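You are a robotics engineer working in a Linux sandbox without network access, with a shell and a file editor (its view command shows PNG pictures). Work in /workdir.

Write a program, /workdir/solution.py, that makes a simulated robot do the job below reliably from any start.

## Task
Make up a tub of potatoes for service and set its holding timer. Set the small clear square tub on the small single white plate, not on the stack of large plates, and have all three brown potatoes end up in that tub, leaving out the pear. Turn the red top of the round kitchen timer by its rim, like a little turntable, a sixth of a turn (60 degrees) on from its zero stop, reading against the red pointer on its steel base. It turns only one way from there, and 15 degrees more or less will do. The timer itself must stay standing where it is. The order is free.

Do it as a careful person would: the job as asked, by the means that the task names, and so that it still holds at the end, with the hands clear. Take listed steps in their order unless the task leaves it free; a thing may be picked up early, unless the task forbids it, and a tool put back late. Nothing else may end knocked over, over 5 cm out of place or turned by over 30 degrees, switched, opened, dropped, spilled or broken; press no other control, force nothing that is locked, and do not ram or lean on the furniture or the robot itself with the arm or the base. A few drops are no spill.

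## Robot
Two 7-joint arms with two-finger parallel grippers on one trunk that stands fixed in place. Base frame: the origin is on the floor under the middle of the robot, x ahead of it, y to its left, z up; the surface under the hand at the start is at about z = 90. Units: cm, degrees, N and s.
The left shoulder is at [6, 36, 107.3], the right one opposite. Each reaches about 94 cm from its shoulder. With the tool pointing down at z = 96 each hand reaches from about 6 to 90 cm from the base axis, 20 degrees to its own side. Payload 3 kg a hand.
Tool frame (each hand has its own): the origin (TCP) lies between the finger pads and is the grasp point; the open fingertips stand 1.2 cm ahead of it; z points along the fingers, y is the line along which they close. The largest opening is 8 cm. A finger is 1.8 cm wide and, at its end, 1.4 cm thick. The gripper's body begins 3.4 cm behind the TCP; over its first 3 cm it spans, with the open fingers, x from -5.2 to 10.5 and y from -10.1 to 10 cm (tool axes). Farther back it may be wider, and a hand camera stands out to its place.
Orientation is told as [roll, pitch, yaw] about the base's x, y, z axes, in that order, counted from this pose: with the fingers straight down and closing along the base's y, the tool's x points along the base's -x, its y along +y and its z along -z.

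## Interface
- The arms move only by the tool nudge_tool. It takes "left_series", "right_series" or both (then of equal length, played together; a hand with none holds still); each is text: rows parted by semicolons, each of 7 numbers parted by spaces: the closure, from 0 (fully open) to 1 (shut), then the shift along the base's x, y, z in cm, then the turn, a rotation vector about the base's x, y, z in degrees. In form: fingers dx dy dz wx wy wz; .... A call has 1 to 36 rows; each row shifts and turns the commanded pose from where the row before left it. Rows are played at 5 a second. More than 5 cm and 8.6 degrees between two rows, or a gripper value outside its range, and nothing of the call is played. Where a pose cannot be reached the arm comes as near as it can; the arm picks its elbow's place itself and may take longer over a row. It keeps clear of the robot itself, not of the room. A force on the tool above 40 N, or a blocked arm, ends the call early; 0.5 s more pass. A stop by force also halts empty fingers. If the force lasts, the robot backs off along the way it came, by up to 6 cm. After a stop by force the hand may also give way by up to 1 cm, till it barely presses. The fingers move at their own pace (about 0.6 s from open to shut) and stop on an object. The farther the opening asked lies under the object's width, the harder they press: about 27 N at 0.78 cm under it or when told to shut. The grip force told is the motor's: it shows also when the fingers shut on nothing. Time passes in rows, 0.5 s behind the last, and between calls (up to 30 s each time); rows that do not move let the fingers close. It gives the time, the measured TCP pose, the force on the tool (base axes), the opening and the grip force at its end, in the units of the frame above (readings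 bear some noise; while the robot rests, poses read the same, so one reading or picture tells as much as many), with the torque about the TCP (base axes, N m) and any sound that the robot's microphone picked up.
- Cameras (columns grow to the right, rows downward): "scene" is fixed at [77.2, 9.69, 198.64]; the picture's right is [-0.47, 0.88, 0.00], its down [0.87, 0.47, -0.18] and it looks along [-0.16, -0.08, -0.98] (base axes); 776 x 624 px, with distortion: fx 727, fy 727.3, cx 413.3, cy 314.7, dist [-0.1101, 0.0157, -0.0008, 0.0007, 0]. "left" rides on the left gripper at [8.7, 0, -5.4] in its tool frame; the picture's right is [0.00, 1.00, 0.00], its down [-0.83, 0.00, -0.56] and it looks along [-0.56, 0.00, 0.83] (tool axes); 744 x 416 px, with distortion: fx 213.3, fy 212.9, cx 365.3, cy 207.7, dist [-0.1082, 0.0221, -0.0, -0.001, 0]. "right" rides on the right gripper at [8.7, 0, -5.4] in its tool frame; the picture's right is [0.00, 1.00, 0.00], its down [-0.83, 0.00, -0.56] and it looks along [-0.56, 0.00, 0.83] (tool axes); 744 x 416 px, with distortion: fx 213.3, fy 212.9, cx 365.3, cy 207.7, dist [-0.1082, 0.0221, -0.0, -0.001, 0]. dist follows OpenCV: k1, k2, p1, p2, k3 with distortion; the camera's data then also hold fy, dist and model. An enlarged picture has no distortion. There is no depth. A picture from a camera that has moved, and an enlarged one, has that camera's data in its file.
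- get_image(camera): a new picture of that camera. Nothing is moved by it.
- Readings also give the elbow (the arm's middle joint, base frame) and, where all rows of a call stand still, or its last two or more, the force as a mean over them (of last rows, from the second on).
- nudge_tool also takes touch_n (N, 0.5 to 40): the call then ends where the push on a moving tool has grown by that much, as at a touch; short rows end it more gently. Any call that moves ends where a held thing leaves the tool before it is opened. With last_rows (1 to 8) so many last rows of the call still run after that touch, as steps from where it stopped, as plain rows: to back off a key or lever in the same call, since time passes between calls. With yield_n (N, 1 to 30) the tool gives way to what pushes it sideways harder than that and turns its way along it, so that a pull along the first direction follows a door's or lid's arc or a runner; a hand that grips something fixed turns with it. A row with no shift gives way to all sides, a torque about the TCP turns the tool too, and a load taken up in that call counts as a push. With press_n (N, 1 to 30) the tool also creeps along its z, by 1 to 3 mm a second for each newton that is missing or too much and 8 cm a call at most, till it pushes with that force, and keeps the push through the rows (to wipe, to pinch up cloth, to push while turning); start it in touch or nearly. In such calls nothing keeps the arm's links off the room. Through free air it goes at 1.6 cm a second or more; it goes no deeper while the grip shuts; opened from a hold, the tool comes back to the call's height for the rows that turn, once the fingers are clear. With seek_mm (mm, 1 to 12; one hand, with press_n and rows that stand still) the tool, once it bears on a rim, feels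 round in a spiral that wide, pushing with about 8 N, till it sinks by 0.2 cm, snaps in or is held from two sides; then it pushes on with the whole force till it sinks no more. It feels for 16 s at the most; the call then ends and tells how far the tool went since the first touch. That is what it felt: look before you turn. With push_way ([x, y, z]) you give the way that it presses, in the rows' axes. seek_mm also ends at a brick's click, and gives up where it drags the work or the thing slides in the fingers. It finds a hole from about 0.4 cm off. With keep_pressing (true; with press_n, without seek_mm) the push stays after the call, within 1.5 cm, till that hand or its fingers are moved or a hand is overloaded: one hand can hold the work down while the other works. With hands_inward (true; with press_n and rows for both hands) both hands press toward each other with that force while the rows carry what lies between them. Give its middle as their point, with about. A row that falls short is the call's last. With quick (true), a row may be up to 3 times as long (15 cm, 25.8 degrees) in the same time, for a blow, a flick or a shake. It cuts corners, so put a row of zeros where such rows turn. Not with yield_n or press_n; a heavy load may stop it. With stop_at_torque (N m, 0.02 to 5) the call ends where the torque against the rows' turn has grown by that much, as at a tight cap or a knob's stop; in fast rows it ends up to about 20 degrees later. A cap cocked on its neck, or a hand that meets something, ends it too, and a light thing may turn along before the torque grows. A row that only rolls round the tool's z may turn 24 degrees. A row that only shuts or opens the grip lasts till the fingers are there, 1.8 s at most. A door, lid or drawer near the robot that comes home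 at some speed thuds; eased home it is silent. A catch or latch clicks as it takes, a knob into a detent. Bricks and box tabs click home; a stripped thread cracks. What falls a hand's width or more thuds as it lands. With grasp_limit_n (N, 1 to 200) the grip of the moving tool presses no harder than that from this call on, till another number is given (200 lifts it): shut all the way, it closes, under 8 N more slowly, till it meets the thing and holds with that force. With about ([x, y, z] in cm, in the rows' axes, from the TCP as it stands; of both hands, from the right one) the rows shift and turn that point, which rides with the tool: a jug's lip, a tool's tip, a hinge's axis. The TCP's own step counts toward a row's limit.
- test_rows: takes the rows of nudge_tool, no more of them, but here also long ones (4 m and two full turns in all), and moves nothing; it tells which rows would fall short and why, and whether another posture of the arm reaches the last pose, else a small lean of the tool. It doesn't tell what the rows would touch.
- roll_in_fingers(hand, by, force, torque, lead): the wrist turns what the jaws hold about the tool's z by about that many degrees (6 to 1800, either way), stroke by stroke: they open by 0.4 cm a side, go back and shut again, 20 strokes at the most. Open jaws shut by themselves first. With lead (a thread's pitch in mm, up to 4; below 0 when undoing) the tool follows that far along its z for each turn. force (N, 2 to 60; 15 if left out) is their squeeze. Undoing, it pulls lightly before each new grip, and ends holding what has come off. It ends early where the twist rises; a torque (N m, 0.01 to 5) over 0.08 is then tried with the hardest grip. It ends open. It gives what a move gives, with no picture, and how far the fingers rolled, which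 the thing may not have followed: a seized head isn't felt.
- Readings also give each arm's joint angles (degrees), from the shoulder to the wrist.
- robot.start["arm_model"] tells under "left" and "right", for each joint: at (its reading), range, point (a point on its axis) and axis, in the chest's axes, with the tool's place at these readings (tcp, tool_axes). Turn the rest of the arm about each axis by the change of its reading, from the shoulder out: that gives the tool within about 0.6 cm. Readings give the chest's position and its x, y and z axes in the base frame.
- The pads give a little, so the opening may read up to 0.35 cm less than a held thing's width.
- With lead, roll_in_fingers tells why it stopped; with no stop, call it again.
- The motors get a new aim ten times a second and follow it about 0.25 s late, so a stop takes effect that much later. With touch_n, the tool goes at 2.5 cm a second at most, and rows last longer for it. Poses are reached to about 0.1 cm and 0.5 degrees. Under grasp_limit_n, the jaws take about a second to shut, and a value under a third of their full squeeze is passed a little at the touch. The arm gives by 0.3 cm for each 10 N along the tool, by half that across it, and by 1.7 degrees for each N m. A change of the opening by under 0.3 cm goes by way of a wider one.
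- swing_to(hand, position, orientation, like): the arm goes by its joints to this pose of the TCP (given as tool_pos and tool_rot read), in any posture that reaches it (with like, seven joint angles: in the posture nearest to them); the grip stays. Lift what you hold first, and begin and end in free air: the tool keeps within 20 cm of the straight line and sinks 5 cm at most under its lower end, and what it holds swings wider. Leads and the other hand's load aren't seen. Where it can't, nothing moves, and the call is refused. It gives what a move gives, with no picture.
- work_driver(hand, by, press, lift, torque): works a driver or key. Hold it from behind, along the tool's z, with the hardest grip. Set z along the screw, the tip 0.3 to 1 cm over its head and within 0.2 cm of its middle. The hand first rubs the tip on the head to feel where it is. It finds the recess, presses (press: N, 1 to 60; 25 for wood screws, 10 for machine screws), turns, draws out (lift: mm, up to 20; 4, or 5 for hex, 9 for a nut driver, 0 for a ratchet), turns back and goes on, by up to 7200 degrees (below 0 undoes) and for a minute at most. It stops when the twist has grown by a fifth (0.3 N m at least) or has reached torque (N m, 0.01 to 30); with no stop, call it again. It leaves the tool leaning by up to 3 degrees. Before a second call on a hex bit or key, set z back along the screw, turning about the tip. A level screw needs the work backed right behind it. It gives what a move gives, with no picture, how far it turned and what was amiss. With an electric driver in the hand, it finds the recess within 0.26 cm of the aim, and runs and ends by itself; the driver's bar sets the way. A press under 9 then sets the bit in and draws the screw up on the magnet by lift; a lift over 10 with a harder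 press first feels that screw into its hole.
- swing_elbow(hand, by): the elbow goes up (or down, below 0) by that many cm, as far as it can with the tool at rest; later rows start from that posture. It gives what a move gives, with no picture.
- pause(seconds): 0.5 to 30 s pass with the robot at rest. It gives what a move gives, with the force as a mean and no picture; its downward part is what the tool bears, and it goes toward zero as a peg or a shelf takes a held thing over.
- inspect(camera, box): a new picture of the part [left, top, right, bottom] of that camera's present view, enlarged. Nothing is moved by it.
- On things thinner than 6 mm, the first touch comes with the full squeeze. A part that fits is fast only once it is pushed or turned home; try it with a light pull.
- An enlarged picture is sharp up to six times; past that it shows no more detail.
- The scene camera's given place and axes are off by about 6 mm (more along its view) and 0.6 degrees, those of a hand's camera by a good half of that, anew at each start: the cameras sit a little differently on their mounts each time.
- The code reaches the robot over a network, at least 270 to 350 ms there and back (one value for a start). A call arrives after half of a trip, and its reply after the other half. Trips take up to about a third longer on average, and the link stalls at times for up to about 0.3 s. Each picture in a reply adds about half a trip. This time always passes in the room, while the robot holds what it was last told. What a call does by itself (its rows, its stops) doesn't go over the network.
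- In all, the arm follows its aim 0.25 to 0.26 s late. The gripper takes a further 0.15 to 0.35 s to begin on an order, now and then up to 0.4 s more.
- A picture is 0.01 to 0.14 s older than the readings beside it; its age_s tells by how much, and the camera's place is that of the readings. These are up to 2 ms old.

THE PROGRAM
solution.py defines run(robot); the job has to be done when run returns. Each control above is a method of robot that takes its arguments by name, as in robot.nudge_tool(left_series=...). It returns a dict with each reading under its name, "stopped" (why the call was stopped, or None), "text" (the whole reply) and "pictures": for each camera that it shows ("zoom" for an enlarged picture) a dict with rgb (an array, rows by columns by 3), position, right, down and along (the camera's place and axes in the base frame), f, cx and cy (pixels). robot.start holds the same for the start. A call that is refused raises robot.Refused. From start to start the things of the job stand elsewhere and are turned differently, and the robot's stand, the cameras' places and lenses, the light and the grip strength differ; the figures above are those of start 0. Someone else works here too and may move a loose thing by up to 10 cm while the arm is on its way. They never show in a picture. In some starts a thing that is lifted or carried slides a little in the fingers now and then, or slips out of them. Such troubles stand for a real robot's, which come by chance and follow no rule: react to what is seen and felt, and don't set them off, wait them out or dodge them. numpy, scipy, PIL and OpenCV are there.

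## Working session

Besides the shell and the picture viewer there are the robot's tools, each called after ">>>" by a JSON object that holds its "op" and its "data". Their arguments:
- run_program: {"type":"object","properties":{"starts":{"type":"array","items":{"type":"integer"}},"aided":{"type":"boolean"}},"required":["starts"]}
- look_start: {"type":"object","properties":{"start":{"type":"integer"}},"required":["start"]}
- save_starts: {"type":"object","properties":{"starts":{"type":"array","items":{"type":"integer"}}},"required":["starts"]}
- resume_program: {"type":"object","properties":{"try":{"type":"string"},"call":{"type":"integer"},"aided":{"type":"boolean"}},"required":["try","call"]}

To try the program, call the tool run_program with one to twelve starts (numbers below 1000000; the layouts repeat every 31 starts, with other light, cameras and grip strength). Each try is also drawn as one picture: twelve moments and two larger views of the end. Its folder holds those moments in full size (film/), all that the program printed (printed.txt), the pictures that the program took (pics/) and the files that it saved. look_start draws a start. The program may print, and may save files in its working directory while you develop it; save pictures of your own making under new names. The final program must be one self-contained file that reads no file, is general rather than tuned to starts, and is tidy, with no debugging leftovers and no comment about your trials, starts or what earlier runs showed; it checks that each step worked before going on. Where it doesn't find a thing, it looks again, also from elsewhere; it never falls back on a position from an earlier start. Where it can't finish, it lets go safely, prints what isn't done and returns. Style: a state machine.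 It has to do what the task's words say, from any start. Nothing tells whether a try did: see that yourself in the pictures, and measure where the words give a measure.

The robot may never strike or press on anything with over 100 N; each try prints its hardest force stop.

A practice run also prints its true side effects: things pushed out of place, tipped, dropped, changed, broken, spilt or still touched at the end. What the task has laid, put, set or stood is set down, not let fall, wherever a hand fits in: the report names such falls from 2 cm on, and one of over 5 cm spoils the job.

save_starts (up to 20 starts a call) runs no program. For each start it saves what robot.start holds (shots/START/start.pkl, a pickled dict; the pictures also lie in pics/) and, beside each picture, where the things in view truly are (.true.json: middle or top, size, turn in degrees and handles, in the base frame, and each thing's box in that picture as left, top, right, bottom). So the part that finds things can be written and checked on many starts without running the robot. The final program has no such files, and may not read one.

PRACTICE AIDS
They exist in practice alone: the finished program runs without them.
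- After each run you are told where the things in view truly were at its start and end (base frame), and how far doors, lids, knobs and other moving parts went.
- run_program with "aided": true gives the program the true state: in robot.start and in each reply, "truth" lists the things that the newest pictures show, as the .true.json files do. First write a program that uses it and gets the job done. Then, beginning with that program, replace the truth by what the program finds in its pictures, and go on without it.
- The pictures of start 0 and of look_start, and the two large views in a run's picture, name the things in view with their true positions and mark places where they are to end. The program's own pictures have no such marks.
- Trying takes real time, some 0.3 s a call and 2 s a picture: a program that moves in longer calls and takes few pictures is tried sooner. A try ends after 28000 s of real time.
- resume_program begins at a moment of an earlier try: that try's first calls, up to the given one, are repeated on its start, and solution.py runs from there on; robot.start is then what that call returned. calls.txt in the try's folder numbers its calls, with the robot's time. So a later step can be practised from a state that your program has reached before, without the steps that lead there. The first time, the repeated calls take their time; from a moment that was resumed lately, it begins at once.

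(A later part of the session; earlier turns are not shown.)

```bash
cd /workdir && cat src/c_vision.py
```

```text
# ------------------------------------------------------------------ vision

class Grid:
    """A level raster over part of the counter; rows run along x."""

    def __init__(self, area, step):
        self.step = step
        self.origin = np.array([area[0], area[2]])
        axes = np.arange(area[0], area[1], step), np.arange(area[2], area[3], step)
        self.xy = np.stack(np.meshgrid(*axes, indexing="ij"), axis=-1)

    @classmethod
    def around(cls, xy, half, step):
        return cls((xy[0] - half, xy[0] + half, xy[1] - half, xy[1] + half), step)

    def sample(self, raster, points):
        return ndimage.map_coordinates(raster, ((points - self.origin) / self.step).T, order=1)


class View:
    """One white-balanced picture, with its camera and the parts that show the room."""

    HUES = {"potato": (19, 50), "timer": (-16, 14), "pear": (55, 100)}

    def __init__(self, picture, shift=0.0):
        self.camera = picture
        self.position = np.asarray(picture["position"], float) + shift
        rgb = picture["rgb"].astype(np.float32)
        grey = rgb.mean(axis=2)
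        neutral = (grey > 25) & (rgb.max(axis=2) < 240) & (np.ptp(rgb, axis=2) < 0.4 * grey)
        if neutral.any():
            rgb /= np.median(rgb[neutral] / grey[neutral][:, None], axis=0)
        self.rgb = rgb
        self.tone = np.log(grey + 12)
        self.hsv = cv2.cvtColor(cv2.GaussianBlur(rgb, (0, 0), 0.8) / 255, cv2.COLOR_RGB2HSV)
        self.open = np.ones(grey.shape, np.float32)

    def covered(self, points):
        """Mask of the pixels that the convex body with these corners covers."""
        mask = np.zeros(self.open.shape, np.uint8)
        pixels = self.project(points)
        pixels = pixels[pixels[:, 0] > -999].astype(np.int32)
        if len(pixels) > 2:
            cv2.fillConvexPoly(mask, cv2.convexHull(pixels), 1)
        return mask > 0

    def hide_hand(self, tcp, axes, opening):
        for side in (-1, 1):
            finger = np.array([(x, side * (opening / 2 + y), z) for x in (-1.1, 1.1)
                               for y, z in ((-0.1, 1.3), (1.6, 1.3), (3.0, -2.2), (3.0, -3.4), (0.8, -3.4))])
            self.open[self.covered(tcp + finger @ axes.T)] = 0
        self.open[int(self.project(tcp + axes @ (1.8, 0.0, -3.0))[1]):] = 0

    def project(self, points):
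        """Pixels of base points; far outside the picture for those that it cannot show."""
        c = self.camera
        offset = np.asarray(points, float) - self.position
        depth = np.maximum(offset @ c["along"], 1e-3)
        x, y = offset @ c["right"] / depth, offset @ c["down"] / depth
        r2 = x * x + y * y
        if c.get("dist") is not None:
            k1, k2, p1, p2, k3 = c["dist"]
            gain = 1 + r2 * (k1 + r2 * (k2 + r2 * k3))
            x, y = (x * gain + 2 * p1 * x * y + p2 * (r2 + 2 * x * x),
                    y * gain + p1 * (r2 + 2 * y * y) + 2 * p2 * x * y)
        pixels = np.stack([c["f"] * x + c["cx"], c.get("fy", c["f"]) * y + c["cy"]], axis=-1)
        return np.where((r2 < 5)[..., None], pixels, -1e3)

    def sample(self, points, *images):
        pixels = self.project(points).astype(np.float32)
        return [cv2.remap(image, pixels[..., 0], pixels[..., 1], cv2.INTER_LINEAR)
                for image in images]

    def colour(self, kind):
        low, high = self.HUES[kind]
        hue = wrap(self.hsv[..., 0])
        vivid = (self.hsv[..., 1] > 0.36) & (self.hsv[..., 2] > 0.1)
        return (vivid & (hue > low) & (hue < high)).astype(np.float32) * self.open

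    def edges(self, grid, z):
        """Edge directions in the level plane at z, as complex numbers of length up to 1."""
        tone, shown, chroma = self.sample(at_height(grid.xy, z), self.tone, self.open,
                                          np.ascontiguousarray(self.hsv[..., 1]))
        blur = 0.16 / grid.step
        slope = (ndimage.gaussian_filter(tone, blur, order=(1, 0))
                 + 1j * ndimage.gaussian_filter(tone, blur, order=(0, 1))) / grid.step
        usable = ndimage.minimum_filter((shown > 0.99) & (chroma < 0.36), int(0.8 / grid.step) | 1)
        return slope * usable, usable


FINGER_EDGES = (  # ends in tool axes (y from the pad's face), and whether dark turns light there
    ((0.9, 0.93, 0.9), (0.9, 0.93, -0.4), True),
    ((0.8, 0.93, -0.5), (-0.7, 0.93, -0.5), True),
    ((0.9, 0.1, 0.95), (0.9, 1.3, 0.95), False),
    ((0.9, 1.42, 0.9), (0.9, 1.42, -0.4), False),
    ((0.9, 1.5, -0.6), (0.9, 2.6, -2.1), False),
    ((0.9, 2.65, -2.3), (0.9, 2.65, -3.0), False),
)


def mount_error(view, tcp, axes, opening):
    """How far a hand camera truly sits from its given place (tool axes), read off the fingers."""
    middles, sides, signed = [], [], []
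    for side, (start, end, dark_to_light) in product((-1, 1), FINGER_EDGES):
        line = (np.linspace(start, end, 8) + (0, opening / 2, 0)) * (1, side, 1)
        points = tcp + line @ axes.T
        across = np.cross(points[-1] - points[0], points[0] - view.position) * side
        middles.append(points)
        sides.append(np.tile(0.06 * across / np.linalg.norm(across), (len(points), 1)))
        signed += [dark_to_light] * len(points)
    middles, sides, signed = np.vstack(middles), np.vstack(sides), np.array(signed)
    tone = cv2.GaussianBlur(view.tone, (0, 0), 0.7)

    def match(errors):
        points = middles - (np.atleast_2d(errors) @ axes.T)[:, None]
        step = view.sample(points + sides, tone)[0] - view.sample(points - sides, tone)[0]
        step = step / np.hypot(step, 0.35)
        return np.where(signed, 2 * step, np.abs(step)).mean(axis=1)

    best = np.zeros(3)
    for span, count in ((1.35, 19), (0.2, 11), (0.04, 5)):
        errors = best + np.array(list(product(np.linspace(-span, span, count), repeat=3)))
        scores = match(errors)
        best = errors[scores.argmax()]
    return best, scores.max()


def lumps(view, kind, height, depth, size, ignored):
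    """Rounded things of a colour, as (middle, yaw, half axes, whole), for the plane at height.

    depth is their vertical half axis and size their level half axes. A blob that is large
    enough for several is split.
    """
    grid = Grid(WORK_AREA, 0.15)
    heeded = view.open * ~ignored
    mask, shown = view.sample(at_height(grid.xy, height), view.colour(kind) * heeded, heeded)
    mask = ndimage.binary_fill_holes(ndimage.binary_opening(mask > 0.5, iterations=3))
    border = ~ndimage.binary_erosion(shown > 0.99, iterations=3)
    labels, count = ndimage.label(mask)
    rise = view.position[2] - height
    found = []
    for label in range(1, count + 1):
        blob = labels == label
        slant = np.linalg.norm(grid.xy[blob].mean(axis=0) - view.position[:2]) / rise
        single = np.pi * np.prod(size) * np.hypot(1, slant * depth / np.mean(size))
        share = blob.sum() * grid.step ** 2 / single
        if share < 0.3:
            continue
        for part in split_blob(blob, int(np.clip(share + 0.35, 1, POTATOES)), size[1] / grid.step):
            points = grid.xy[part]
            seen = points.mean(axis=0)
            offset = (view.position[:2] - seen) * (1 - (depth / rise) ** 2)
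            middle = view.position[:2] - offset
            shift = seen - middle
            form = ((4 * np.cov(points.T) - np.outer(shift, shift)) * (rise ** 2 - depth ** 2)
                    - depth ** 2 * np.outer(offset, offset)) / rise ** 2
            squares, axes = np.linalg.eigh(form)
            halves = np.sqrt(np.maximum(squares[::-1], 0))
            found.append((middle, bearing(axes[:, 1]), halves, not (part & border).any()))
    return found


def split_blob(blob, parts, radius):
    """Part a blob at its waists into that many pieces."""
    if parts == 1:
        return [blob]
    depth = ndimage.distance_transform_edt(blob)
    cells = np.argwhere(blob)
    inner = depth[blob]
    for level in np.arange(0.3, 1.2, 0.05) * radius:
        cores, count = ndimage.label(depth > level)
        if count >= parts:
            nearest = ndimage.distance_transform_edt(cores == 0, return_distances=False,
                                                     return_indices=True)
            return [blob & (cores[tuple(nearest)] == k + 1) for k in range(count)]
    criteria = (cv2.TERM_CRITERIA_MAX_ITER, 30, 0)
    _, owner, _ = cv2.kmeans(cells.astype(np.float32), parts, None, criteria, 3,
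                             cv2.KMEANS_PP_CENTERS)
    owners = np.full(blob.shape, -1)
    owners[blob] = owner.ravel()
    return [owners == k for k in range(parts)]


ROUNDED = {  # height of the middle, vertical half axis, level half axes, height of the top
    "potato": (POTATO[2], POTATO[2], POTATO[:2], 2 * POTATO[2]),
    "timer": (5.4, 0.9, (TIMER_RADIUS, TIMER_RADIUS), TIMER_HEIGHT),
    "pear": (4.4, 4.4, (3.3, 3.3), 9.7),
}


def tub_space(tub):
    """Corners of the room inside the tub."""
    ring = turned(outline(TUB_INNER, 1.5)[0], tub.yaw)
    return np.vstack([at_height(tub.xy + ring, tub.top + 1),
                      at_height(tub.xy + 0.9 * ring, tub.top - TUB_HEIGHT)])


def find_rounded(view, kind, tub=None):
    """Potatoes, timer tops or pears outside the tub; quality tells how well the shape fits."""
    height, depth, size, top = ROUNDED[kind]
    ignored = view.covered(tub_space(tub)) if tub else np.zeros(view.open.shape, bool)
    things = []
    for middle, yaw, halves, whole in lumps(view, kind, COUNTER_Z + height, depth, size, ignored):
        misfit = np.abs(halves / size - 1).max()
        things.append(Thing(kind, middle, yaw, COUNTER_Z + top, (1 - misfit) * (1 if whole else 0.6)))
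    return things


class Rim:
    """A level rim of known shape, found by matching its outlines to the edges of several views."""

    def __init__(self, kind, shapes, contrast, bright):
        self.kind, self.contrast, self.bright = kind, contrast, bright
        points, normals = (np.vstack(part) for part in zip(*map(outline, shapes)))
        self.points, self.normals = points, normals[:, 0] + 1j * normals[:, 1]
        self.reach = np.linalg.norm(points, axis=1).max() + 1
        self.round = shapes[0][0] == shapes[0][2]

    def _field(self, views, grid, z):
        """Mean edge field, and where any view shows it."""
        total, weight = 0, 0
        for view in views:
            slope, usable = view.edges(grid, z)
            strength = np.hypot(np.abs(slope), self.contrast)
            total = total + (-slope / strength if self.bright else (slope / strength) ** 2)
            weight = weight + usable
        return total / np.maximum(weight, 1), (weight > 0).astype(np.float32)

    def _expected(self, yaw):
        normals = self.normals * np.exp(1j * np.radians(yaw))
        return normals if self.bright else normals ** 2

    def _coarse(self, views, z, area):
        pad = self.reach
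        grid = Grid(np.add(area, (-pad, pad, -pad, pad)), 0.25)
        field = self._field(views, grid, z)[0]
        field = cv2.GaussianBlur(np.dstack([field.real, field.imag]).astype(np.float32), (0, 0), 0.8)
        half = int(pad / grid.step)
        best = (-np.inf, None)
        for yaw in [0] if self.round else range(0, 180, 4):
            template = np.zeros((2 * half + 1, 2 * half + 1, 2), np.float32)
            rows, columns = np.round(turned(self.points, yaw) / grid.step).astype(int).T + half
            expected = self._expected(yaw)
            np.add.at(template, (rows, columns), np.c_[expected.real, expected.imag])
            score = cv2.matchTemplate(field, template, cv2.TM_CCORR)
            row, column = np.unravel_index(score.argmax(), score.shape)
            if score[row, column] > best[0]:
                best = (score[row, column], (*grid.xy[row + half, column + half], yaw))
        return np.array(best[1])

    def find(self, views, z, near=None, within=12.0):
        """The best match, anywhere or near a place; its quality lies between 0 and 1."""
        area = WORK_AREA if near is None else np.repeat(near, 2) + within * np.array([-1, 1, -1, 1])
        guess = self._coarse(views, z, area)
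        grid = Grid.around(guess, self.reach + 2, 0.1)
        field, shown = self._field(views, grid, z)

        def misfit(pose):
            points = turned(self.points, pose[2]) + pose[:2]
            match = (grid.sample(field, points) * np.conj(self._expected(pose[2]))).real
            return -match.sum() / max(grid.sample(shown, points).sum(), 0.7 * len(points))

        fits = [optimize.minimize(misfit, start, method="Nelder-Mead", options={
            "initial_simplex": start + np.vstack([np.zeros(3), np.diag([0.3, 0.3, 2.0])]),
            "xatol": 0.02, "fatol": 1e-3}) for start in (guess, guess + (0, 0, 90))]
        fit = min(fits, key=lambda f: f.fun)
        return Thing(self.kind, fit.x[:2], wrap(fit.x[2], 180), z, -fit.fun)


TUB_RIM = Rim("tub", [TUB_OUTER, TUB_INNER], contrast=0.07, bright=False)
PLATE_RIM = Rim("plate", [(PLATE_RADIUS,) * 3], contrast=0.25, bright=True)
STACK_RIM = Rim("stack", [(STACK_RADIUS,) * 3], contrast=0.25, bright=True)


def find_plate(view, near=None):
    """The single small plate, which has no larger plate's rim round it."""
    plate = PLATE_RIM.find([view], COUNTER_Z + PLATE_HEIGHT, near)
    if plate.quality < 0.45:
        return None
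    stack = STACK_RIM.find([view], COUNTER_Z + STACK_HEIGHT, plate.xy, within=2.5)
    return plate if stack.quality < plate.quality else None


def find_tub(view, plate, near=None):
    """The tub, on the counter or on the plate."""
    tub = TUB_RIM.find([view], COUNTER_Z + TUB_HEIGHT - TUB_FLANGE, near)
    if plate and distance(tub.xy, plate.xy) < PLATE_RADIUS + 3:
        tub = TUB_RIM.find([view], tub.top + TUB_SEAT, tub.xy, within=2.0)
    tub.top += TUB_FLANGE
    return tub if tub.quality > 0.55 else None


def runs(flags, angles):
    """Middle and width of each stretch of set flags that does not touch an end."""
    spans = [span for span, in ndimage.find_objects(ndimage.label(flags)[0])
             if span.start > 0 and span.stop < len(flags)]
    return [(angles[span].mean(), np.ptp(angles[span])) for span in spans]


def read_timer(view, xy):
    """The pointer's bearing and the numerals in sight as (bearing, width); None for no pointer."""
    angles = np.arange(-58, 58, 0.25)
    facing = bearing(view.position[:2] - xy)
    ring = xy + TIMER_RADIUS * heading(facing + angles).T

    def strip(heights):
        points = np.dstack([*np.broadcast_arrays(*ring.T, COUNTER_Z + heights)])
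        return view.sample(points, view.rgb)[0]

    def red(rgb):
        r, g, b = np.moveaxis(rgb, -1, 0)
        return (r > 1.3 * g + 4) & (g - b < 0.3 * (r - b))

    levels = np.arange(4.4, 6.0, 0.02)
    cap = levels[red(strip(levels[:, None])).argmax(axis=0)]
    cap = np.polyval(np.polyfit(angles, ndimage.median_filter(cap, 31), 2), angles)
    on_base = red(strip(cap - np.arange(1.85, 2.45, 0.02)[:, None])).mean(axis=0)
    marks = [mark for mark in runs(on_base > 0.5, angles) if 1.2 < mark[1] < 9]
    if len(marks) != 1:
        return None
    band = strip(cap - np.arange(0.18, 0.56, 0.02)[:, None]).mean(axis=2)
    paper = ndimage.grey_closing(band.max(axis=0), 41)
    inked = ndimage.binary_closing(band.min(axis=0) < 0.7 * paper, np.ones(17), border_value=1)
    numerals = [(facing + middle, width) for middle, width in runs(inked, angles) if 4 < width < 20]
    return facing + marks[0][0], numerals


def scale_reading(pointer, numerals, expected):
    """Degrees from zero; numerals stand 60 apart, so expected tells which one is at the pointer."""
    if not numerals:
        return None
    place, width = min(numerals, key=lambda numeral: abs(wrap(numeral[0] - pointer)))
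    past = wrap(pointer - place)
    single_digit = width < 10.5
    return past if single_digit else past + 60 * max(1, round((expected - past) / 60))
```

```bash
cd /workdir && cat src/d_plan.py src/e_arm.py
```

```text
# ---------------------------------------------------------------- planning
# A pose is the array x, y, z, roll, pitch, yaw of a hand's TCP.

SIDE = {"left": 1, "right": -1}
SHOULDER = (6.0, 36.0, 107.3)
WRIST_BACK, WRIST_ASIDE, WRIST_REACH = 20.7, 8.8, 70.3
LAST_JOINT = (-195.0, 105.0)
FULL_OPENING = 8.0
BODY_BACK = 3.4  # from the TCP to the gripper's body
TRAVEL_Z = COUNTER_Z + 18

SOLIDS = {  # level rounded rectangle, depth of the middle under the top, half height, rounding
    "potato": [((4.6, 3.3, 2.8), 2.65, 2.7, 2.2)],
    "timer": [((TIMER_RADIUS,) * 3, TIMER_HEIGHT / 2, TIMER_HEIGHT / 2, 0.3)],
    "pear": [((r, r, r), depth, r, r) for r, depth in ((3.6, 6.3), (2.4, 3.7), (1.6, 1.5))],
    "tub": [(TUB_OUTER, TUB_HEIGHT / 2, TUB_HEIGHT / 2, 0.0)],
    "plate": [((PLATE_RADIUS,) * 3, PLATE_HEIGHT / 2, PLATE_HEIGHT / 2, 0.0)],
}


def pose_at(xy, z, yaw, pitch=0.0, roll=0.0):
    return np.array([xy[0], xy[1], z, roll, pitch, yaw], float)


def tool_axes(rpy):
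    return Rotation.from_euler("xyz", rpy, degrees=True).as_matrix() @ np.diag([-1.0, 1.0, -1.0])


def backed(pose, length):
    """The pose drawn back along the fingers."""
    return pose - length * np.r_[tool_axes(pose[3:])[:, 2], 0, 0, 0]


def with_z(pose, z):
    return np.r_[pose[:2], z, pose[3:]]


def reaches(hand, *poses):
    """Whether the arm gets to all these poses with some room to spare in its joints."""
    shoulder = np.multiply(SHOULDER, (1, SIDE[hand], 1))
    for pose in poses:
        fingers = tool_axes(pose[3:])[:, 2]
        span = shoulder - (pose[:3] - WRIST_BACK * fingers)
        along = span @ fingers
        if np.hypot(np.linalg.norm(span - along * fingers) - WRIST_ASIDE, along) > WRIST_REACH:
            return False
        last_joint = SIDE[hand] * (pose[5] - bearing(pose[:2] - shoulder[:2]))
        if not LAST_JOINT[0] < last_joint < LAST_JOINT[1]:
            return False
    return True


def yaws_along(direction, period=180):
    """All hand yaws that are equal to a direction, up to the period."""
    return wrap(direction, period) + period * np.arange(-(240 // period), 240 // period + 1)


def hand_points(opening):
    """Points on the side of the gripper that faces the work, in tool axes."""
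    finger = ((0, 1.2), (0.7, 1.2), (1.4, 1.2), (1.4, -0.5), (2.05, -1.35), (2.7, -2.2))
    fingers = [(x, side * (opening / 2 + y), z)
               for x, side, (y, z) in product((-0.9, 0, 0.9), (-1, 1), finger)]
    body = product((-2.2, 0, 2.2), np.linspace(-10.2, 10.2, 17), (-BODY_BACK, -6.0))
    cameras = product((-5.5, -3.5, 7.0, 9.0, 11.0), (-2, 0, 2), (-4.3,))
    return np.array([*fingers, *body, *cameras], float)


def clearance(points, things):
    """Least distance of base points from the things."""
    least = np.inf
    for thing in things:
        level = turned(points[:, :2] - thing.xy, -thing.yaw)
        for shape, depth, half_height, rounding in SOLIDS[thing.kind]:
            gaps = np.c_[box_distance(level, np.subtract(shape, rounding)),
                         np.abs(points[:, 2] - thing.top + depth) - half_height + rounding]
            gap = np.linalg.norm(np.maximum(gaps, 0), axis=1) + np.minimum(gaps.max(axis=1), 0)
            least = min(least, gap.min() - rounding)
    return least


def hand_clearance(pose, things, opening=FULL_OPENING):
    """Room round the gripper at a pose and on the last stretch of the way to it."""
    points = hand_points(opening)
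    points = np.vstack([points - (0, 0, back) for back in (0, 1.5, 3)])
    points = pose[:3] + points @ tool_axes(pose[3:]).T
    return min(clearance(points, things), points[:, 2].min() - COUNTER_Z + 0.5)


def crowding(room):
    """Cost of having only that much room."""
    return np.inf if room < 0.1 else 6 * max(0.0, 1.2 - room) ** 2


def cheapest(options, extra_cost):
    """Of options (cost, ...), the one with the least total cost, which replaces the first entry."""
    best = (np.inf,)
    for cost, *rest in sorted(options, key=lambda option: option[0]):
        if cost >= best[0]:
            break
        total = cost + extra_cost(*rest)
        if total < best[0]:
            best = (total, *rest)
    return best if np.isfinite(best[0]) else None


def yaw_cost(yaw):
    """The camera is best kept on the robot's side, away from the back of the counter."""
    return (yaw / 130) ** 2


def was_blocked(hand, pose, blocked):
    return any(hand == other and distance(pose[:2], spot[:2]) < 2.5
               and abs(wrap(pose[5] - spot[5])) < 8 and distance(pose[3:5], spot[3:5]) < 6
               for other, spot in blocked)


def plan_potato_grasp(hands, potato, others, blocked, upright=False):
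    """Cost, hand and pose for a grasp across the potato's width."""
    pitches = (0,) if upright else (0, -10, 10, -20, 20, -30, 30)
    rolls = (0,) if upright else (0, -8, 8, -15, 15)
    options = []
    for hand, yaw, skew, pitch, roll, slide, rise in product(
            hands, yaws_along(potato.yaw), (0, -8, 8, -16, 16), pitches, rolls, (0, -1, 1), (0, 0.3)):
        cost = (yaw_cost(yaw) + (skew / 10) ** 2 + (pitch / 14) ** 2 + (roll / 8) ** 2
                + 0.6 * abs(slide) + 2 * rise)
        xy = potato.xy + slide * heading(potato.yaw)
        pose = pose_at(xy, COUNTER_Z + POTATO[2] + 0.75 + rise, yaw + skew, pitch, roll)
        if reaches(hand, pose):
            options.append((cost, hand, pose))

    def extra(hand, pose):
        if was_blocked(hand, pose, blocked) or not reaches(hand, backed(pose, 12)):
            return np.inf
        return crowding(hand_clearance(pose, others))

    return cheapest(options, extra)


def plan_tub_grasp(tub, goal, others, blocked):
    """Cost, hand, pose for pinching a wall, and the pose that then stands the tub on the goal."""
    options = []
    for hand, wall in product(SIDE, range(4)):
        outward = tub.yaw + 90 * wall
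        arm = TUB_INNER[wall % 2] - 0.05
        for yaw in yaws_along(outward + 90):
            roll = TUB_TAPER * np.sin(np.radians(yaw - outward))
            grasp = pose_at(tub.xy + arm * heading(outward), tub.top - 2.0, yaw, roll=roll)
            square = wrap(yaw, 90)
            for turn in (-square, 0.0):
                place = pose_at(goal + arm * heading(outward + turn),
                                COUNTER_Z + TUB_SEAT + TUB_HEIGHT - 2.0, yaw + turn, roll=roll)
                cost = (yaw_cost(yaw) + yaw_cost(yaw + turn) + abs(square + turn) / 30
                        + 0.3 * SIDE[hand] * -heading(outward)[1])
                if reaches(hand, with_z(grasp, TRAVEL_Z), with_z(place, TRAVEL_Z)):
                    options.append((cost, hand, grasp, place))

    def extra(hand, grasp, place):
        if was_blocked(hand, grasp, blocked):
            return np.inf
        return crowding(min(hand_clearance(pose, others, 5.5) for pose in (grasp, place)))

    return cheapest(options, extra)


def potato_points(pose, grasp, potato):
    """Points on the underside of a potato, taken at grasp, when the hand is at pose."""
    shape = SOLIDS["potato"][0][0]
    ring = turned(outline(shape, 1.5)[0], potato.yaw)
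    middle = COUNTER_Z + POTATO[2]
    points = np.vstack([at_height(potato.xy + share * ring, middle - drop)
                        for share, drop in ((1.0, 0.0), (0.85, 1.6), (0.5, POTATO[2]))])
    return pose[:3] + (points - grasp[:3]) @ tool_axes(grasp[3:]) @ tool_axes(pose[3:]).T


def tub_points(pose, grasp, tub):
    """Points on the outside of the tub, taken at grasp, when the hand is at pose."""
    rim, wall = (turned(outline(shape, 2.0)[0], tub.yaw) for shape in (TUB_OUTER, TUB_INNER))
    points = np.vstack([at_height(tub.xy + rim, tub.top - TUB_FLANGE)]
                       + [at_height(tub.xy + share * wall, tub.top - drop)
                          for share, drop in ((1.0, 4.0), (0.95, 7.0), (0.92, TUB_HEIGHT))])
    return pose[:3] + (points - grasp[:3]) @ tool_axes(grasp[3:]) @ tool_axes(pose[3:]).T


def plan_relay(hand, grasp, potato, loader, others, on_counter):
    """Cost and pose for laying a potato down where the loading hand can take it upright."""
    options = []
    for xy in Grid((48, 82, -26, 26), 1.5).xy.reshape(-1, 2):
        if distance(xy, potato.xy) < 4 or not on_counter(xy, 4.0):
            continue
        for yaw in range(-90, 91, 15):
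            place = np.r_[xy, grasp[2:5], yaw]
            again = pose_at(xy, grasp[2], yaw)
            if reaches(hand, with_z(place, TRAVEL_Z)) and reaches(loader, with_z(again, TRAVEL_Z)):
                options.append((distance(xy, grasp[:2]) / 40 + yaw_cost(yaw), place, again))

    def extra(place, again):
        room = clearance(potato_points(place, grasp, potato), others)
        if room < 1.0:
            return np.inf
        hand_room = min(hand_clearance(pose, others) for pose in (place, again))
        return crowding(room / 3) + crowding(hand_room)

    return cheapest(options, extra)


def plan_carry(hand, start, end, load, others, on_counter):
    """Waypoints of a low way from over start to over end that clears the other things."""
    way = end[:2] - start[:2]
    aside = heading(bearing(way) + 90)
    options = []
    for lift, swerve in product(np.arange(2.0, 15.0), (0, -4, 4, -8, 8, -12, 12)):
        middle = (start + end) / 2 + swerve * np.r_[aside, 0, 0, 0, 0]
        path = [with_z(pose, min(start[2], end[2]) + lift) for pose in (start, middle, end)]
        if (not swerve or on_counter(middle[:2], 3.0)) and reaches(hand, *path):
            options.append((lift + 0.2 * abs(swerve), path if swerve else path[::2]))

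    def extra(path):
        for a, b in zip(path, path[1:]):
            for pose in np.linspace(a, b, int(np.abs(b - a).max() / 3) + 2):
                points = pose[:3] + hand_points(7.0) @ tool_axes(pose[3:]).T
                at_end = min(distance(pose[:2], stop[:2]) for stop in (start, end)) < 2
                if clearance(np.vstack([points, load(pose)]), others) < (0.0 if at_end else 1.0):
                    return np.inf
        return 0.0

    best = cheapest(options, extra)
    return best[1] if best else [with_z(pose, TRAVEL_Z) for pose in (start, end)]


# -------------------------------------------------------------------- arms

class Setback(Exception):
    """A step did not go as it should have."""


class Arm:
    """One arm with its gripper and camera; it keeps track of the commanded pose."""

    def __init__(self, robot, hand, readings):
        self.robot, self.hand, self.readings = robot, hand, readings
        self.aim = self.pose(near=0.0)
        self.closure = 1 - min(self.opening / FULL_OPENING, 1.0)
        self.mount_error = np.zeros(3)
        self.holding = None

    @property
    def opening(self):
        return self.readings[f"{self.hand}_gripper_width"]

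    def pose(self, near=None):
        """The measured pose, its yaw counted on from the commanded one."""
        pose = np.r_[self.readings[f"{self.hand}_tool_pos"], self.readings[f"{self.hand}_tool_rot"]]
        near = self.aim[5] if near is None else near
        pose[5] = near + wrap(pose[5] - near)
        return pose

    def _play(self, rows, **options):
        series = "; ".join(" ".join(f"{value:.4f}" for value in (self.closure, *row)) for row in rows)
        reply = self.robot.nudge_tool(**{f"{self.hand}_series": series}, **options)
        self.readings.update(reply)
        return reply["stopped"]

    def _follow(self, path, stride, **options):
        """Play a path, each leg eased in and out; gives why it was stopped, or None."""
        poses = [self.aim]
        for goal in path:
            leg = goal - poses[-1]
            count = max(np.linalg.norm(leg[:3]) / stride, np.linalg.norm(leg[3:]) / (2.4 * stride))
            if count > 0.01:
                shares = np.cumsum([0.5, *np.ones(int(count)), 0.5] if count > 1 else [1.0])
                poses += list(poses[-1] + np.outer(shares / shares[-1], leg))
        for first in range(0, len(poses) - 1, 36):
            part = poses[first:first + 37]
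            rows = [np.r_[b[:3] - a[:3], Rotation.from_matrix(
                tool_axes(b[3:]) @ tool_axes(a[3:]).T).as_rotvec(degrees=True)]
                for a, b in zip(part, part[1:])]
            stopped = self._play(rows, **options)
            self.aim = part[-1] if not stopped else part[len(part) // 2]
            miss = self.pose() - self.aim
            if stopped or np.linalg.norm(miss[:3]) > 1.2 or np.abs(miss[3:]).max() > 5:
                self.aim = self.pose()
                return stopped or "it fell short"
        return None

    def move(self, *path, stride=3.0, **options):
        stopped = self._follow(path, stride, **options)
        if stopped:
            raise Setback(f"the {self.hand} arm did not get through: {stopped}")

    def feel(self, *path, force=4.0):
        """Go slowly until something is touched; gives how far short of the end that was."""
        stopped = self._follow(path, 0.5, touch_n=force)
        if stopped and "as much as was asked" not in stopped:
            raise Setback(f"the {self.hand} arm did not get through: {stopped}")
        return distance(self.aim[:3], path[-1][:3])

    def rise(self, z=TRAVEL_Z):
        """Come up to that height, drawing in toward the shoulder where the arm is too short."""
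        if self.aim[2] < z:
            goal = with_z(self.aim, z)
            inward = heading(bearing(np.multiply(SHOULDER[:2], (1, SIDE[self.hand])) - goal[:2]))
            for _ in range(8):
                if not reaches(self.hand, goal):
                    goal[:2] += 0.5 * inward
            self.move(goal)

    def travel(self, goal):
        """Take the empty hand to a pose, above the things on the counter."""
        height = min(TRAVEL_Z, goal[2] + 4)
        if distance(goal[:2], self.aim[:2]) < 4 and abs(goal[5] - self.aim[5]) < 20:
            height = goal[2]
        self.rise(height)
        over = with_z(goal, max(height, goal[2]))
        self.move(over if reaches(self.hand, over) else goal, goal)

    def open_to(self, width):
        self.closure = 1 - min(width / FULL_OPENING, 1.0)
        self.holding = None
        self._play(np.zeros((2, 6)))

    def shut(self, force=200):
        self.closure = 1.0
        self._play(np.zeros((2, 6)), grasp_limit_n=force)
        return self.opening

    def _picture(self):
        reply = self.robot.get_image(camera=self.hand)
        self.readings.update(reply)
        return reply["pictures"][self.hand]

    def calibrate(self, picture=None):
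        """Find where the camera truly sits; tells whether the fingers were clearly seen."""
        view = View(picture or self._picture())
        pose = self.pose()
        error, match = mount_error(view, pose[:3], tool_axes(pose[3:]), self.opening)
        if match > 0.8:
            self.mount_error = error
        return match > 0.8

    def look(self):
        picture, pose = self._picture(), self.pose()
        view = View(picture, tool_axes(pose[3:]) @ self.mount_error)
        view.hide_hand(pose[:3], tool_axes(pose[3:]), self.opening)
        return view

    def look_closely(self, view, points):
        """An enlarged picture of the part of the present view that holds these points."""
        pixels = np.clip(view.project(points), 0, np.array(view.open.shape[::-1]) - 1)
        box = [int(value) for value in (*pixels.min(axis=0), *pixels.max(axis=0))]
        picture = self.robot.inspect(camera=self.hand, box=box)["pictures"]["zoom"]
        return View(picture, tool_axes(self.aim[3:]) @ self.mount_error)
```

```bash
cd /workdir && cat src/f_job.py dev/dbg.py
```

```text
# ----------------------------------------------------------- state machine

PARK = (50.0, 38.0, COUNTER_Z + 32)
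LOOKOUTS = (  # x, y, z of the left hand and of the right hand
    ((57, 22, COUNTER_Z + 30), (57, -20, COUNTER_Z + 30)),
    ((66, 8, COUNTER_Z + 27), (64, -34, COUNTER_Z + 27)),
    ((52, 38, COUNTER_Z + 27), (64, -2, COUNTER_Z + 27)),
)
TRIES = {"tub": 6, "potatoes": 18, "timer": 5}


class Job:
    """Each state is a method that returns the next state, or None at the end."""

    def __init__(self, robot):
        self.robot = robot
        readings = dict(robot.start)
        self.arms = {hand: Arm(robot, hand, readings) for hand in SIDE}
        self.plate = self.tub = self.timer = None
        self.potatoes, self.pears = [], []
        self.footprints, self.counter = [], None
        self.blocked = []
        self.tries = Counter()
        self.loaded = 0
        self.diagonal = None
        self.tub_seated = False
        self.pointer, self.wound, self.timer_set_at = None, 0.0, None
        self.arm = self.grasp = self.goal = self.potato = None

    def run(self):
        state, setbacks = self.begin, 0
        while state:
            try:
                state = state()
            except (Setback, self.robot.Refused) as setback:
                print(f"Setback: {setback}")
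                setbacks += 1
                state = self.recover if setbacks < 25 else None
        undone = self.undone()
        print("Not done: " + "; ".join(undone.values()) if undone else "All done.")

    # What is known

    def things(self, but=None):
        known = [self.plate, self.tub, self.timer, *self.potatoes, *self.pears]
        return [thing for thing in known if thing and thing is not but]

    def on_counter(self, xy, margin):
        """Whether a spot lies well among the places where things have stood."""
        ring = xy + margin * heading(np.arange(0, 360, 90)).T
        return (self.counter.find_simplex(ring) >= 0).all()

    def tub_on_plate(self):
        if not (self.tub and self.plate):
            return False
        slack = 3.0 if self.loaded else 1.5 if self.tub_seated else 0.0
        return distance(self.tub.xy, self.plate.xy) < slack

    def undone(self):
        missing = {}
        if not self.tub_on_plate():
            missing["tub"] = "the tub is not on the small plate"
        if self.potatoes or self.loaded < POTATOES:
            missing["potatoes"] = "not all potatoes are in the tub"
        if self.timer_set_at is None:
            missing["timer"] = "the timer is not set"
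        return missing

    def note_rounded(self, views, near=None):
        """Take the potatoes, the timer and the pear from the views; with near, only round there."""
        def merged(kind, known):
            found = [(thing.quality - distance(view.position[:2], thing.xy) / 150
                      - (view.position[2] - COUNTER_Z) / 500, thing)
                     for view in views for thing in find_rounded(view, kind, self.tub)
                     if thing.quality > 0.45 and (near is None or distance(thing.xy, near) < 16)]
            kept = []
            for _, thing in sorted(found, key=lambda entry: -entry[0]):
                if all(distance(thing.xy, other.xy) > 4.5 for other in kept):
                    kept.append(thing)
            if near is not None:
                kept += [thing for thing in known if thing and distance(thing.xy, near) > 14
                         and all(distance(thing.xy, other.xy) > 4.5 for other in kept)]
            return kept

        self.potatoes = merged("potato", self.potatoes)
        self.pears = merged("pear", self.pears) or self.pears
        self.timer = next(iter(merged("timer", [self.timer])), self.timer if near is not None else None)

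    def take_arm(self, hand):
        """Make that arm the working one, with the other out of its way."""
        self.arm = self.arms[hand]
        for other in self.arms.values():
            if other is not self.arm:
                other.travel(pose_at((PARK[0], PARK[1] * SIDE[other.hand]), PARK[2], 0))
        return self.arm

    # Looking and deciding

    def begin(self):
        for arm in self.arms.values():
            if not (arm.calibrate(self.robot.start["pictures"].get(arm.hand)) or arm.calibrate()):
                print(f"The {arm.hand} camera is used as given.")
        return self.survey

    def survey(self):
        views = []
        self.plate = self.tub = None
        for stations in LOOKOUTS:
            goals = {hand: pose_at(spot, spot[2], 0) for hand, spot in zip(SIDE, stations)}
            inward = {hand: SIDE[hand] * (arm.aim[1] - goals[hand][1]) for hand, arm in self.arms.items()}
            for hand in sorted(SIDE, key=inward.get):
                self.arms[hand].travel(goals[hand])
            new = [self.arms[hand].look() for hand in ("right", "left")]
            for view in new:
                self.plate = self.plate or find_plate(view)
                self.tub = self.tub or find_tub(view, self.plate)
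            views += new
            self.note_rounded(views)
            if self.plate and self.tub and self.timer and len(self.potatoes) + self.loaded >= POTATOES:
                break
        self.footprints += [thing.xy + 0.7 * turned(outline(SOLIDS[thing.kind][0][0], 2.0)[0], thing.yaw)
                            for thing in self.things()]
        self.counter = Delaunay(np.vstack(self.footprints)) if self.footprints else None
        return self.decide

    def decide(self):
        undone = self.undone()
        for task, possible, state in (
                ("tub", self.tub and self.plate, self.grasp_tub),
                ("potatoes", self.tub and self.potatoes, self.grasp_potato),
                ("timer", self.timer, self.read_scale)):
            if task in undone and possible and self.tries[task] < TRIES[task]:
                self.tries[task] += 1
                return state
        return None

    def recover(self):
        """Set down what is held, let go and come up."""
        for arm in self.arms.values():
            if arm.holding and arm.opening > 0.1 and arm.holding != "timer":
                arm.feel(with_z(arm.aim, COUNTER_Z + 2.5), force=2.5)
            if arm.closure == 1.0:
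                arm.open_to(5.5 if arm.holding == "tub" else FULL_OPENING)
            arm.rise()
            if arm.closure:
                arm.open_to(FULL_OPENING)
        return self.survey

    def descend(self, grasp):
        """Lower the open hand to a grasp; a touch on the way rules that grasp out."""
        if self.arm.feel(grasp) > 0.5:
            self.blocked.append((self.arm.hand, grasp))
            self.arm.move(backed(self.arm.aim, 4), stride=1.5)
            raise Setback("the hand met something on its way down")

    # The tub

    def grasp_tub(self):
        for _ in range(4):
            expected = self.tub.xy
            plan = plan_tub_grasp(self.tub, self.plate.xy, self.things(but=self.tub), self.blocked)
            if not plan:
                raise Setback("no hand can take the tub")
            _, hand, self.grasp, self.goal = plan
            arm = self.take_arm(hand)
            middle = (self.tub.xy + self.grasp[:2]) / 2
            lookout = pose_at(middle, self.tub.top + 11, self.grasp[5])
            arm.travel(lookout if reaches(hand, lookout) else with_z(self.grasp, TRAVEL_Z))
            view = arm.look()
            self.plate = find_plate(view, self.plate.xy) or self.plate
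            self.tub = find_tub(view, self.plate, expected)
            if not self.tub:
                raise Setback("the tub is no longer where it was")
            if distance(self.tub.xy, self.plate.xy) < 0.7:
                self.tub_seated = True
                return self.survey
            if distance(self.tub.xy, expected) < 2:
                break
        self.note_rounded([view], self.tub.xy)
        plan = plan_tub_grasp(self.tub, self.plate.xy, self.things(but=self.tub), self.blocked)
        if not plan or plan[1] != arm.hand:
            raise Setback("this hand cannot take the tub")
        self.grasp, self.goal = plan[2:]
        arm.open_to(5.5)
        arm.travel(with_z(self.grasp, self.tub.top + 3))
        self.descend(self.grasp)
        if not 0.1 < arm.shut() < 2.0:
            raise Setback("the fingers missed the tub's wall")
        arm.holding = "tub"
        return self.place_tub

    def place_tub(self):
        arm, tub, grasp = self.arm, self.tub, self.grasp
        others = self.things(but=tub)
        path = plan_carry(arm.hand, grasp, self.goal, lambda pose: tub_points(pose, grasp, tub),
                          others, self.on_counter)
        arm.move(*path, stride=1.5)
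        plate = find_plate(arm.look(), self.plate.xy)
        if plate and distance(plate.xy, self.plate.xy) > 1.5:
            self.goal = self.goal + np.r_[plate.xy - self.plate.xy, 0, 0, 0, 0]
            self.plate = plate
            arm.move(with_z(self.goal, arm.aim[2]), stride=1.5)
        arm.feel(with_z(self.goal, self.goal[2] - 1.5), force=3.0)
        arm.open_to(5.0)
        arm.move(backed(arm.aim, 5), stride=1.5)
        arm.rise()
        arm.open_to(FULL_OPENING)
        return self.check_tub

    def check_tub(self):
        arm = self.arm
        lookout = pose_at(self.plate.xy - (2, 0), COUNTER_Z + 23, 0)
        arm.travel(lookout if reaches(arm.hand, lookout) else arm.aim)
        view = arm.look()
        self.plate = find_plate(view, self.plate.xy)
        self.tub = self.plate and find_tub(view, self.plate, self.plate.xy)
        self.tub_seated = bool(self.tub) and distance(self.tub.xy, self.plate.xy) < 0.9
        return self.survey

    # The potatoes

    def loading_hand(self):
        return "right" if self.tub.xy[1] < 0 else "left"

    def plan_potato(self, potato):
        """Cost, hand, pose and whether that hand can put it straight into the tub."""
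        others = self.things(but=potato)
        plan = plan_potato_grasp([self.loading_hand()], potato, others, self.blocked, upright=True)
        if plan and plan[0] < 4:
            return (*plan, True)
        plan = plan_potato_grasp(SIDE, potato, others, self.blocked)
        return plan and (plan[0] + 10, *plan[1:], False)

    def grasp_potato(self):
        plans = [(plan[0] + distance(potato.xy, self.tub.xy) / 8, potato, plan)
                 for potato in self.potatoes for plan in [self.plan_potato(potato)] if plan]
        if not plans:
            raise Setback("no hand can take a potato")
        _, potato, (_, hand, grasp, direct) = min(plans, key=lambda entry: entry[0])
        for _ in range(5):
            arm = self.take_arm(hand)
            hover = backed(grasp, 9)
            arm.travel(hover)
            expected = potato.xy
            self.note_rounded([arm.look()], expected)
            potato = min(self.potatoes, key=lambda thing: distance(thing.xy, expected), default=None)
            plan = potato and distance(potato.xy, expected) < 13 and self.plan_potato(potato)
            if not plan:
                raise Setback("the potato is no longer where it was")
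            _, hand, grasp, direct = plan
            change = np.abs(backed(grasp, 9) - hover)
            if hand == arm.hand and change[:2].max() < 3.5 and change[5] < 25:
                break
        else:
            raise Setback("the potato does not lie still")
        arm.move(backed(grasp, 5.5))
        self.descend(grasp)
        if not 4.5 < arm.shut() < 7.6:
            raise Setback("the fingers missed the potato")
        arm.holding, self.potato, self.grasp = "potato", potato, grasp
        return self.load_potato if direct else self.relay_potato

    def relay_potato(self):
        arm, potato, grasp = self.arm, self.potato, self.grasp
        others = self.things(but=potato)
        plan = plan_relay(arm.hand, grasp, potato, self.loading_hand(), others, self.on_counter)
        if not plan:
            raise Setback("there is no room to pass the potato on")
        place = plan[1]
        path = plan_carry(arm.hand, grasp, place, lambda pose: potato_points(pose, grasp, potato),
                          others, self.on_counter)
        arm.move(*path, stride=2.0)
        arm.feel(with_z(place, place[2] - 0.3), force=2.5)
        arm.open_to(FULL_OPENING)
        arm.move(backed(arm.aim, 6), stride=2.0)
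        return self.survey

    def load_potato(self):
        arm, tub = self.arm, self.tub
        if self.diagonal is None:
            corner = bearing(np.subtract(TUB_INNER[:2], TUB_INNER[2]))
            self.diagonal = min((wrap(tub.yaw + sign * corner - 90, 180) for sign in (-1, 1)),
                                key=lambda yaw: abs(yaw - self.grasp[5] / 4))
        above = pose_at(tub.xy, tub.top + 6, self.diagonal)
        arm.move(with_z(self.grasp, above[2]), above, stride=2.5)
        tub = self.tub = find_tub(arm.look(), self.plate, tub.xy)
        if not tub:
            raise Setback("the tub is no longer where it was")
        across = (2.1, -2.1, 1.0)[min(self.loaded, 2)] * heading(self.diagonal + 90)
        arm.move(pose_at(tub.xy + 0.5 * across, tub.top + 4.5, self.diagonal))
        arm.feel(pose_at(tub.xy + across, tub.top, self.diagonal),
                 pose_at(tub.xy + across, tub.top - BODY_BACK + 0.25, self.diagonal), force=2.5)
        arm.open_to(arm.opening + 0.7)
        self.loaded += 1
        arm.rise()
        arm.open_to(FULL_OPENING)
        return self.survey

    # The timer

    def timer_lookout(self, hand, facing):
        """Pose from which the camera sees the timer's side at that bearing, or None."""
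        for yaw in sorted(yaws_along(facing + 180, 360), key=abs):
            pose = pose_at(self.timer.xy + 3 * heading(facing), COUNTER_Z + 13.5, yaw)
            if reaches(hand, pose):
                return pose
        return None

    def view_timer(self, pose):
        arm = self.arm
        arm.travel(pose)
        view = arm.look()
        expected = self.timer.xy
        self.note_rounded([view], expected)
        if distance(self.timer.xy, expected) > 1.5:
            raise Setback("the timer is no longer where it was")
        ring = self.timer.xy + outline((TIMER_RADIUS + 0.7,) * 3, 1.0)[0]
        close = arm.look_closely(view, np.vstack([at_height(ring, COUNTER_Z + z) for z in (0, 7)]))
        return read_timer(close, self.timer.xy)

    def read_scale(self):
        hand = "left" if self.timer.xy[1] > 0 else "right"
        self.take_arm(hand)
        sweep = [180 - SIDE[hand] * turn for turn in (0, -60, 80, 160, 200)]
        known = [] if self.pointer is None else [self.pointer + turn for turn in (0, -25, 25, -40, 40)]
        for facing in known + sweep:
            pose = self.timer_lookout(hand, facing)
            seen = pose is not None and self.view_timer(pose)
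            reading = seen and scale_reading(*seen, self.wound)
            if seen and reading is not None:
                self.pointer, self.wound = seen[0], reading
                print(f"The timer reads {reading:.1f} degrees.")
                if abs(reading - TIMER_AIM) < TIMER_SLACK:
                    self.timer_set_at = self.arm.readings["time"]
                    return self.survey
                return self.turn_timer
        raise Setback("the timer's pointer was not seen")

    def turn_timer(self):
        arm, turn = self.arm, self.wound - TIMER_AIM
        others = self.things(but=self.timer)
        options = [(abs(yaw - arm.aim[5] + turn / 2) / 100 + yaw_cost(yaw),
                    pose_at(self.timer.xy, COUNTER_Z + 5.3, yaw)) for yaw in range(-200, 200, 10)]

        def extra(grasp):
            poses = [grasp + (0, 0, 0, 0, 0, share * turn) for share in np.linspace(0, 1, 6)]
            if was_blocked(arm.hand, grasp, self.blocked) or not reaches(arm.hand, *poses):
                return np.inf
            return crowding(min(hand_clearance(pose, others) for pose in poses))

        plan = cheapest(options, extra)
        if not plan:
            raise Setback("there is no room to turn the timer")
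        grasp = plan[1]
        arm.travel(backed(grasp, 8))
        expected = self.timer.xy
        self.note_rounded([arm.look()], expected)
        if distance(self.timer.xy, expected) > 1.5:
            raise Setback("the timer is no longer where it was")
        grasp[:2] = self.timer.xy
        arm.move(backed(grasp, 4))
        self.descend(grasp)
        if abs(arm.shut(force=20) - 2 * TIMER_RADIUS) > 0.6:
            raise Setback("the fingers missed the timer's top")
        arm.holding = "timer"
        arm.move(grasp + (0, 0, 0, 0, 0, turn), stride=1.6, press_n=5)
        self.wound -= turn
        arm.open_to(FULL_OPENING)
        arm.move(backed(arm.aim, 8), stride=2.0)
        return self.read_scale


def run(robot):
    Job(robot).run()


# ---- development logging
import pickle as _pk, time as _tm
class _Spy:
    def __init__(s, r): s._r=r; s.start=r.start; s.Refused=r.Refused; s.n=0; s.truth=None
    def __getattr__(s, name):
        f=getattr(s._r,name)
        def g(**kw):
            rep=f(**kw); s.n+=1
            if name=='nudge_tool':
                h='left' if 'left_series' in kw else 'right'
                print(f"   [{s.n}] t{rep['time']} {h[0]} {rep[h+'_tool_pos']} {rep[h+'_tool_rot']} F{rep[h+'_force']} T{rep[h+'_wrist_torque']} w{rep[h+'_gripper_width']}", {k:v for k,v in kw.items() if 'series' not in k} or '', (rep['stopped'] or '')[:150], rep.get('sound',''))
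                extra=[l for l in rep['text'].split('\n') if not l.startswith(('time','left_','right_','chest','left joints','right joints','stopped in'))]
                if extra: print('      TEXT',extra)
            if name in('get_image','inspect'):
                s.truth=rep.get('truth')
                _pk.dump({k:v for k,v in rep.items()},open(f'img{s.n:03d}.pkl','wb'))
                if name=='get_image': print(f"   [{s.n}] image {kw['camera']}", ' '.join(f"{t['name'].split()[-1]}{t['centre']}y{t.get('yaw',t.get('now'))}t{t.get('tilt','')}".replace(' ','') for t in (s.truth or []) if t['name'] in('clear tub','side plate','potato','dial','kitchen timer')))
            return rep
        return g
def run(robot):
    job=Job(_Spy(robot))
    for name in [n for n in dir(Job) if n in 'begin survey decide recover search grasp_tub place_tub check_tub grasp_potato relay_potato load_potato check_load read_scale turn_timer finish'.split()]:
        def wrapm(f,name=name):
            def g():
                t=_tm.process_time(); print('STATE',name,'| loaded',job.loaded,'|',' '.join(f"{k.kind}({k.xy[0]:.1f},{k.xy[1]:.1f},{k.yaw:.0f},q{k.quality:.2f})" for k in job.things()) if name not in('survey',) else '')
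                try: return f()
                finally: print('   cpu %.1f'%(_tm.process_time()-t))
            return g
        setattr(job,name,wrapm(getattr(job,name)))
    job.run()
    _pk.dump({h:a.mount_error for h,a in job.arms.items()},open('mount.pkl','wb'))
```

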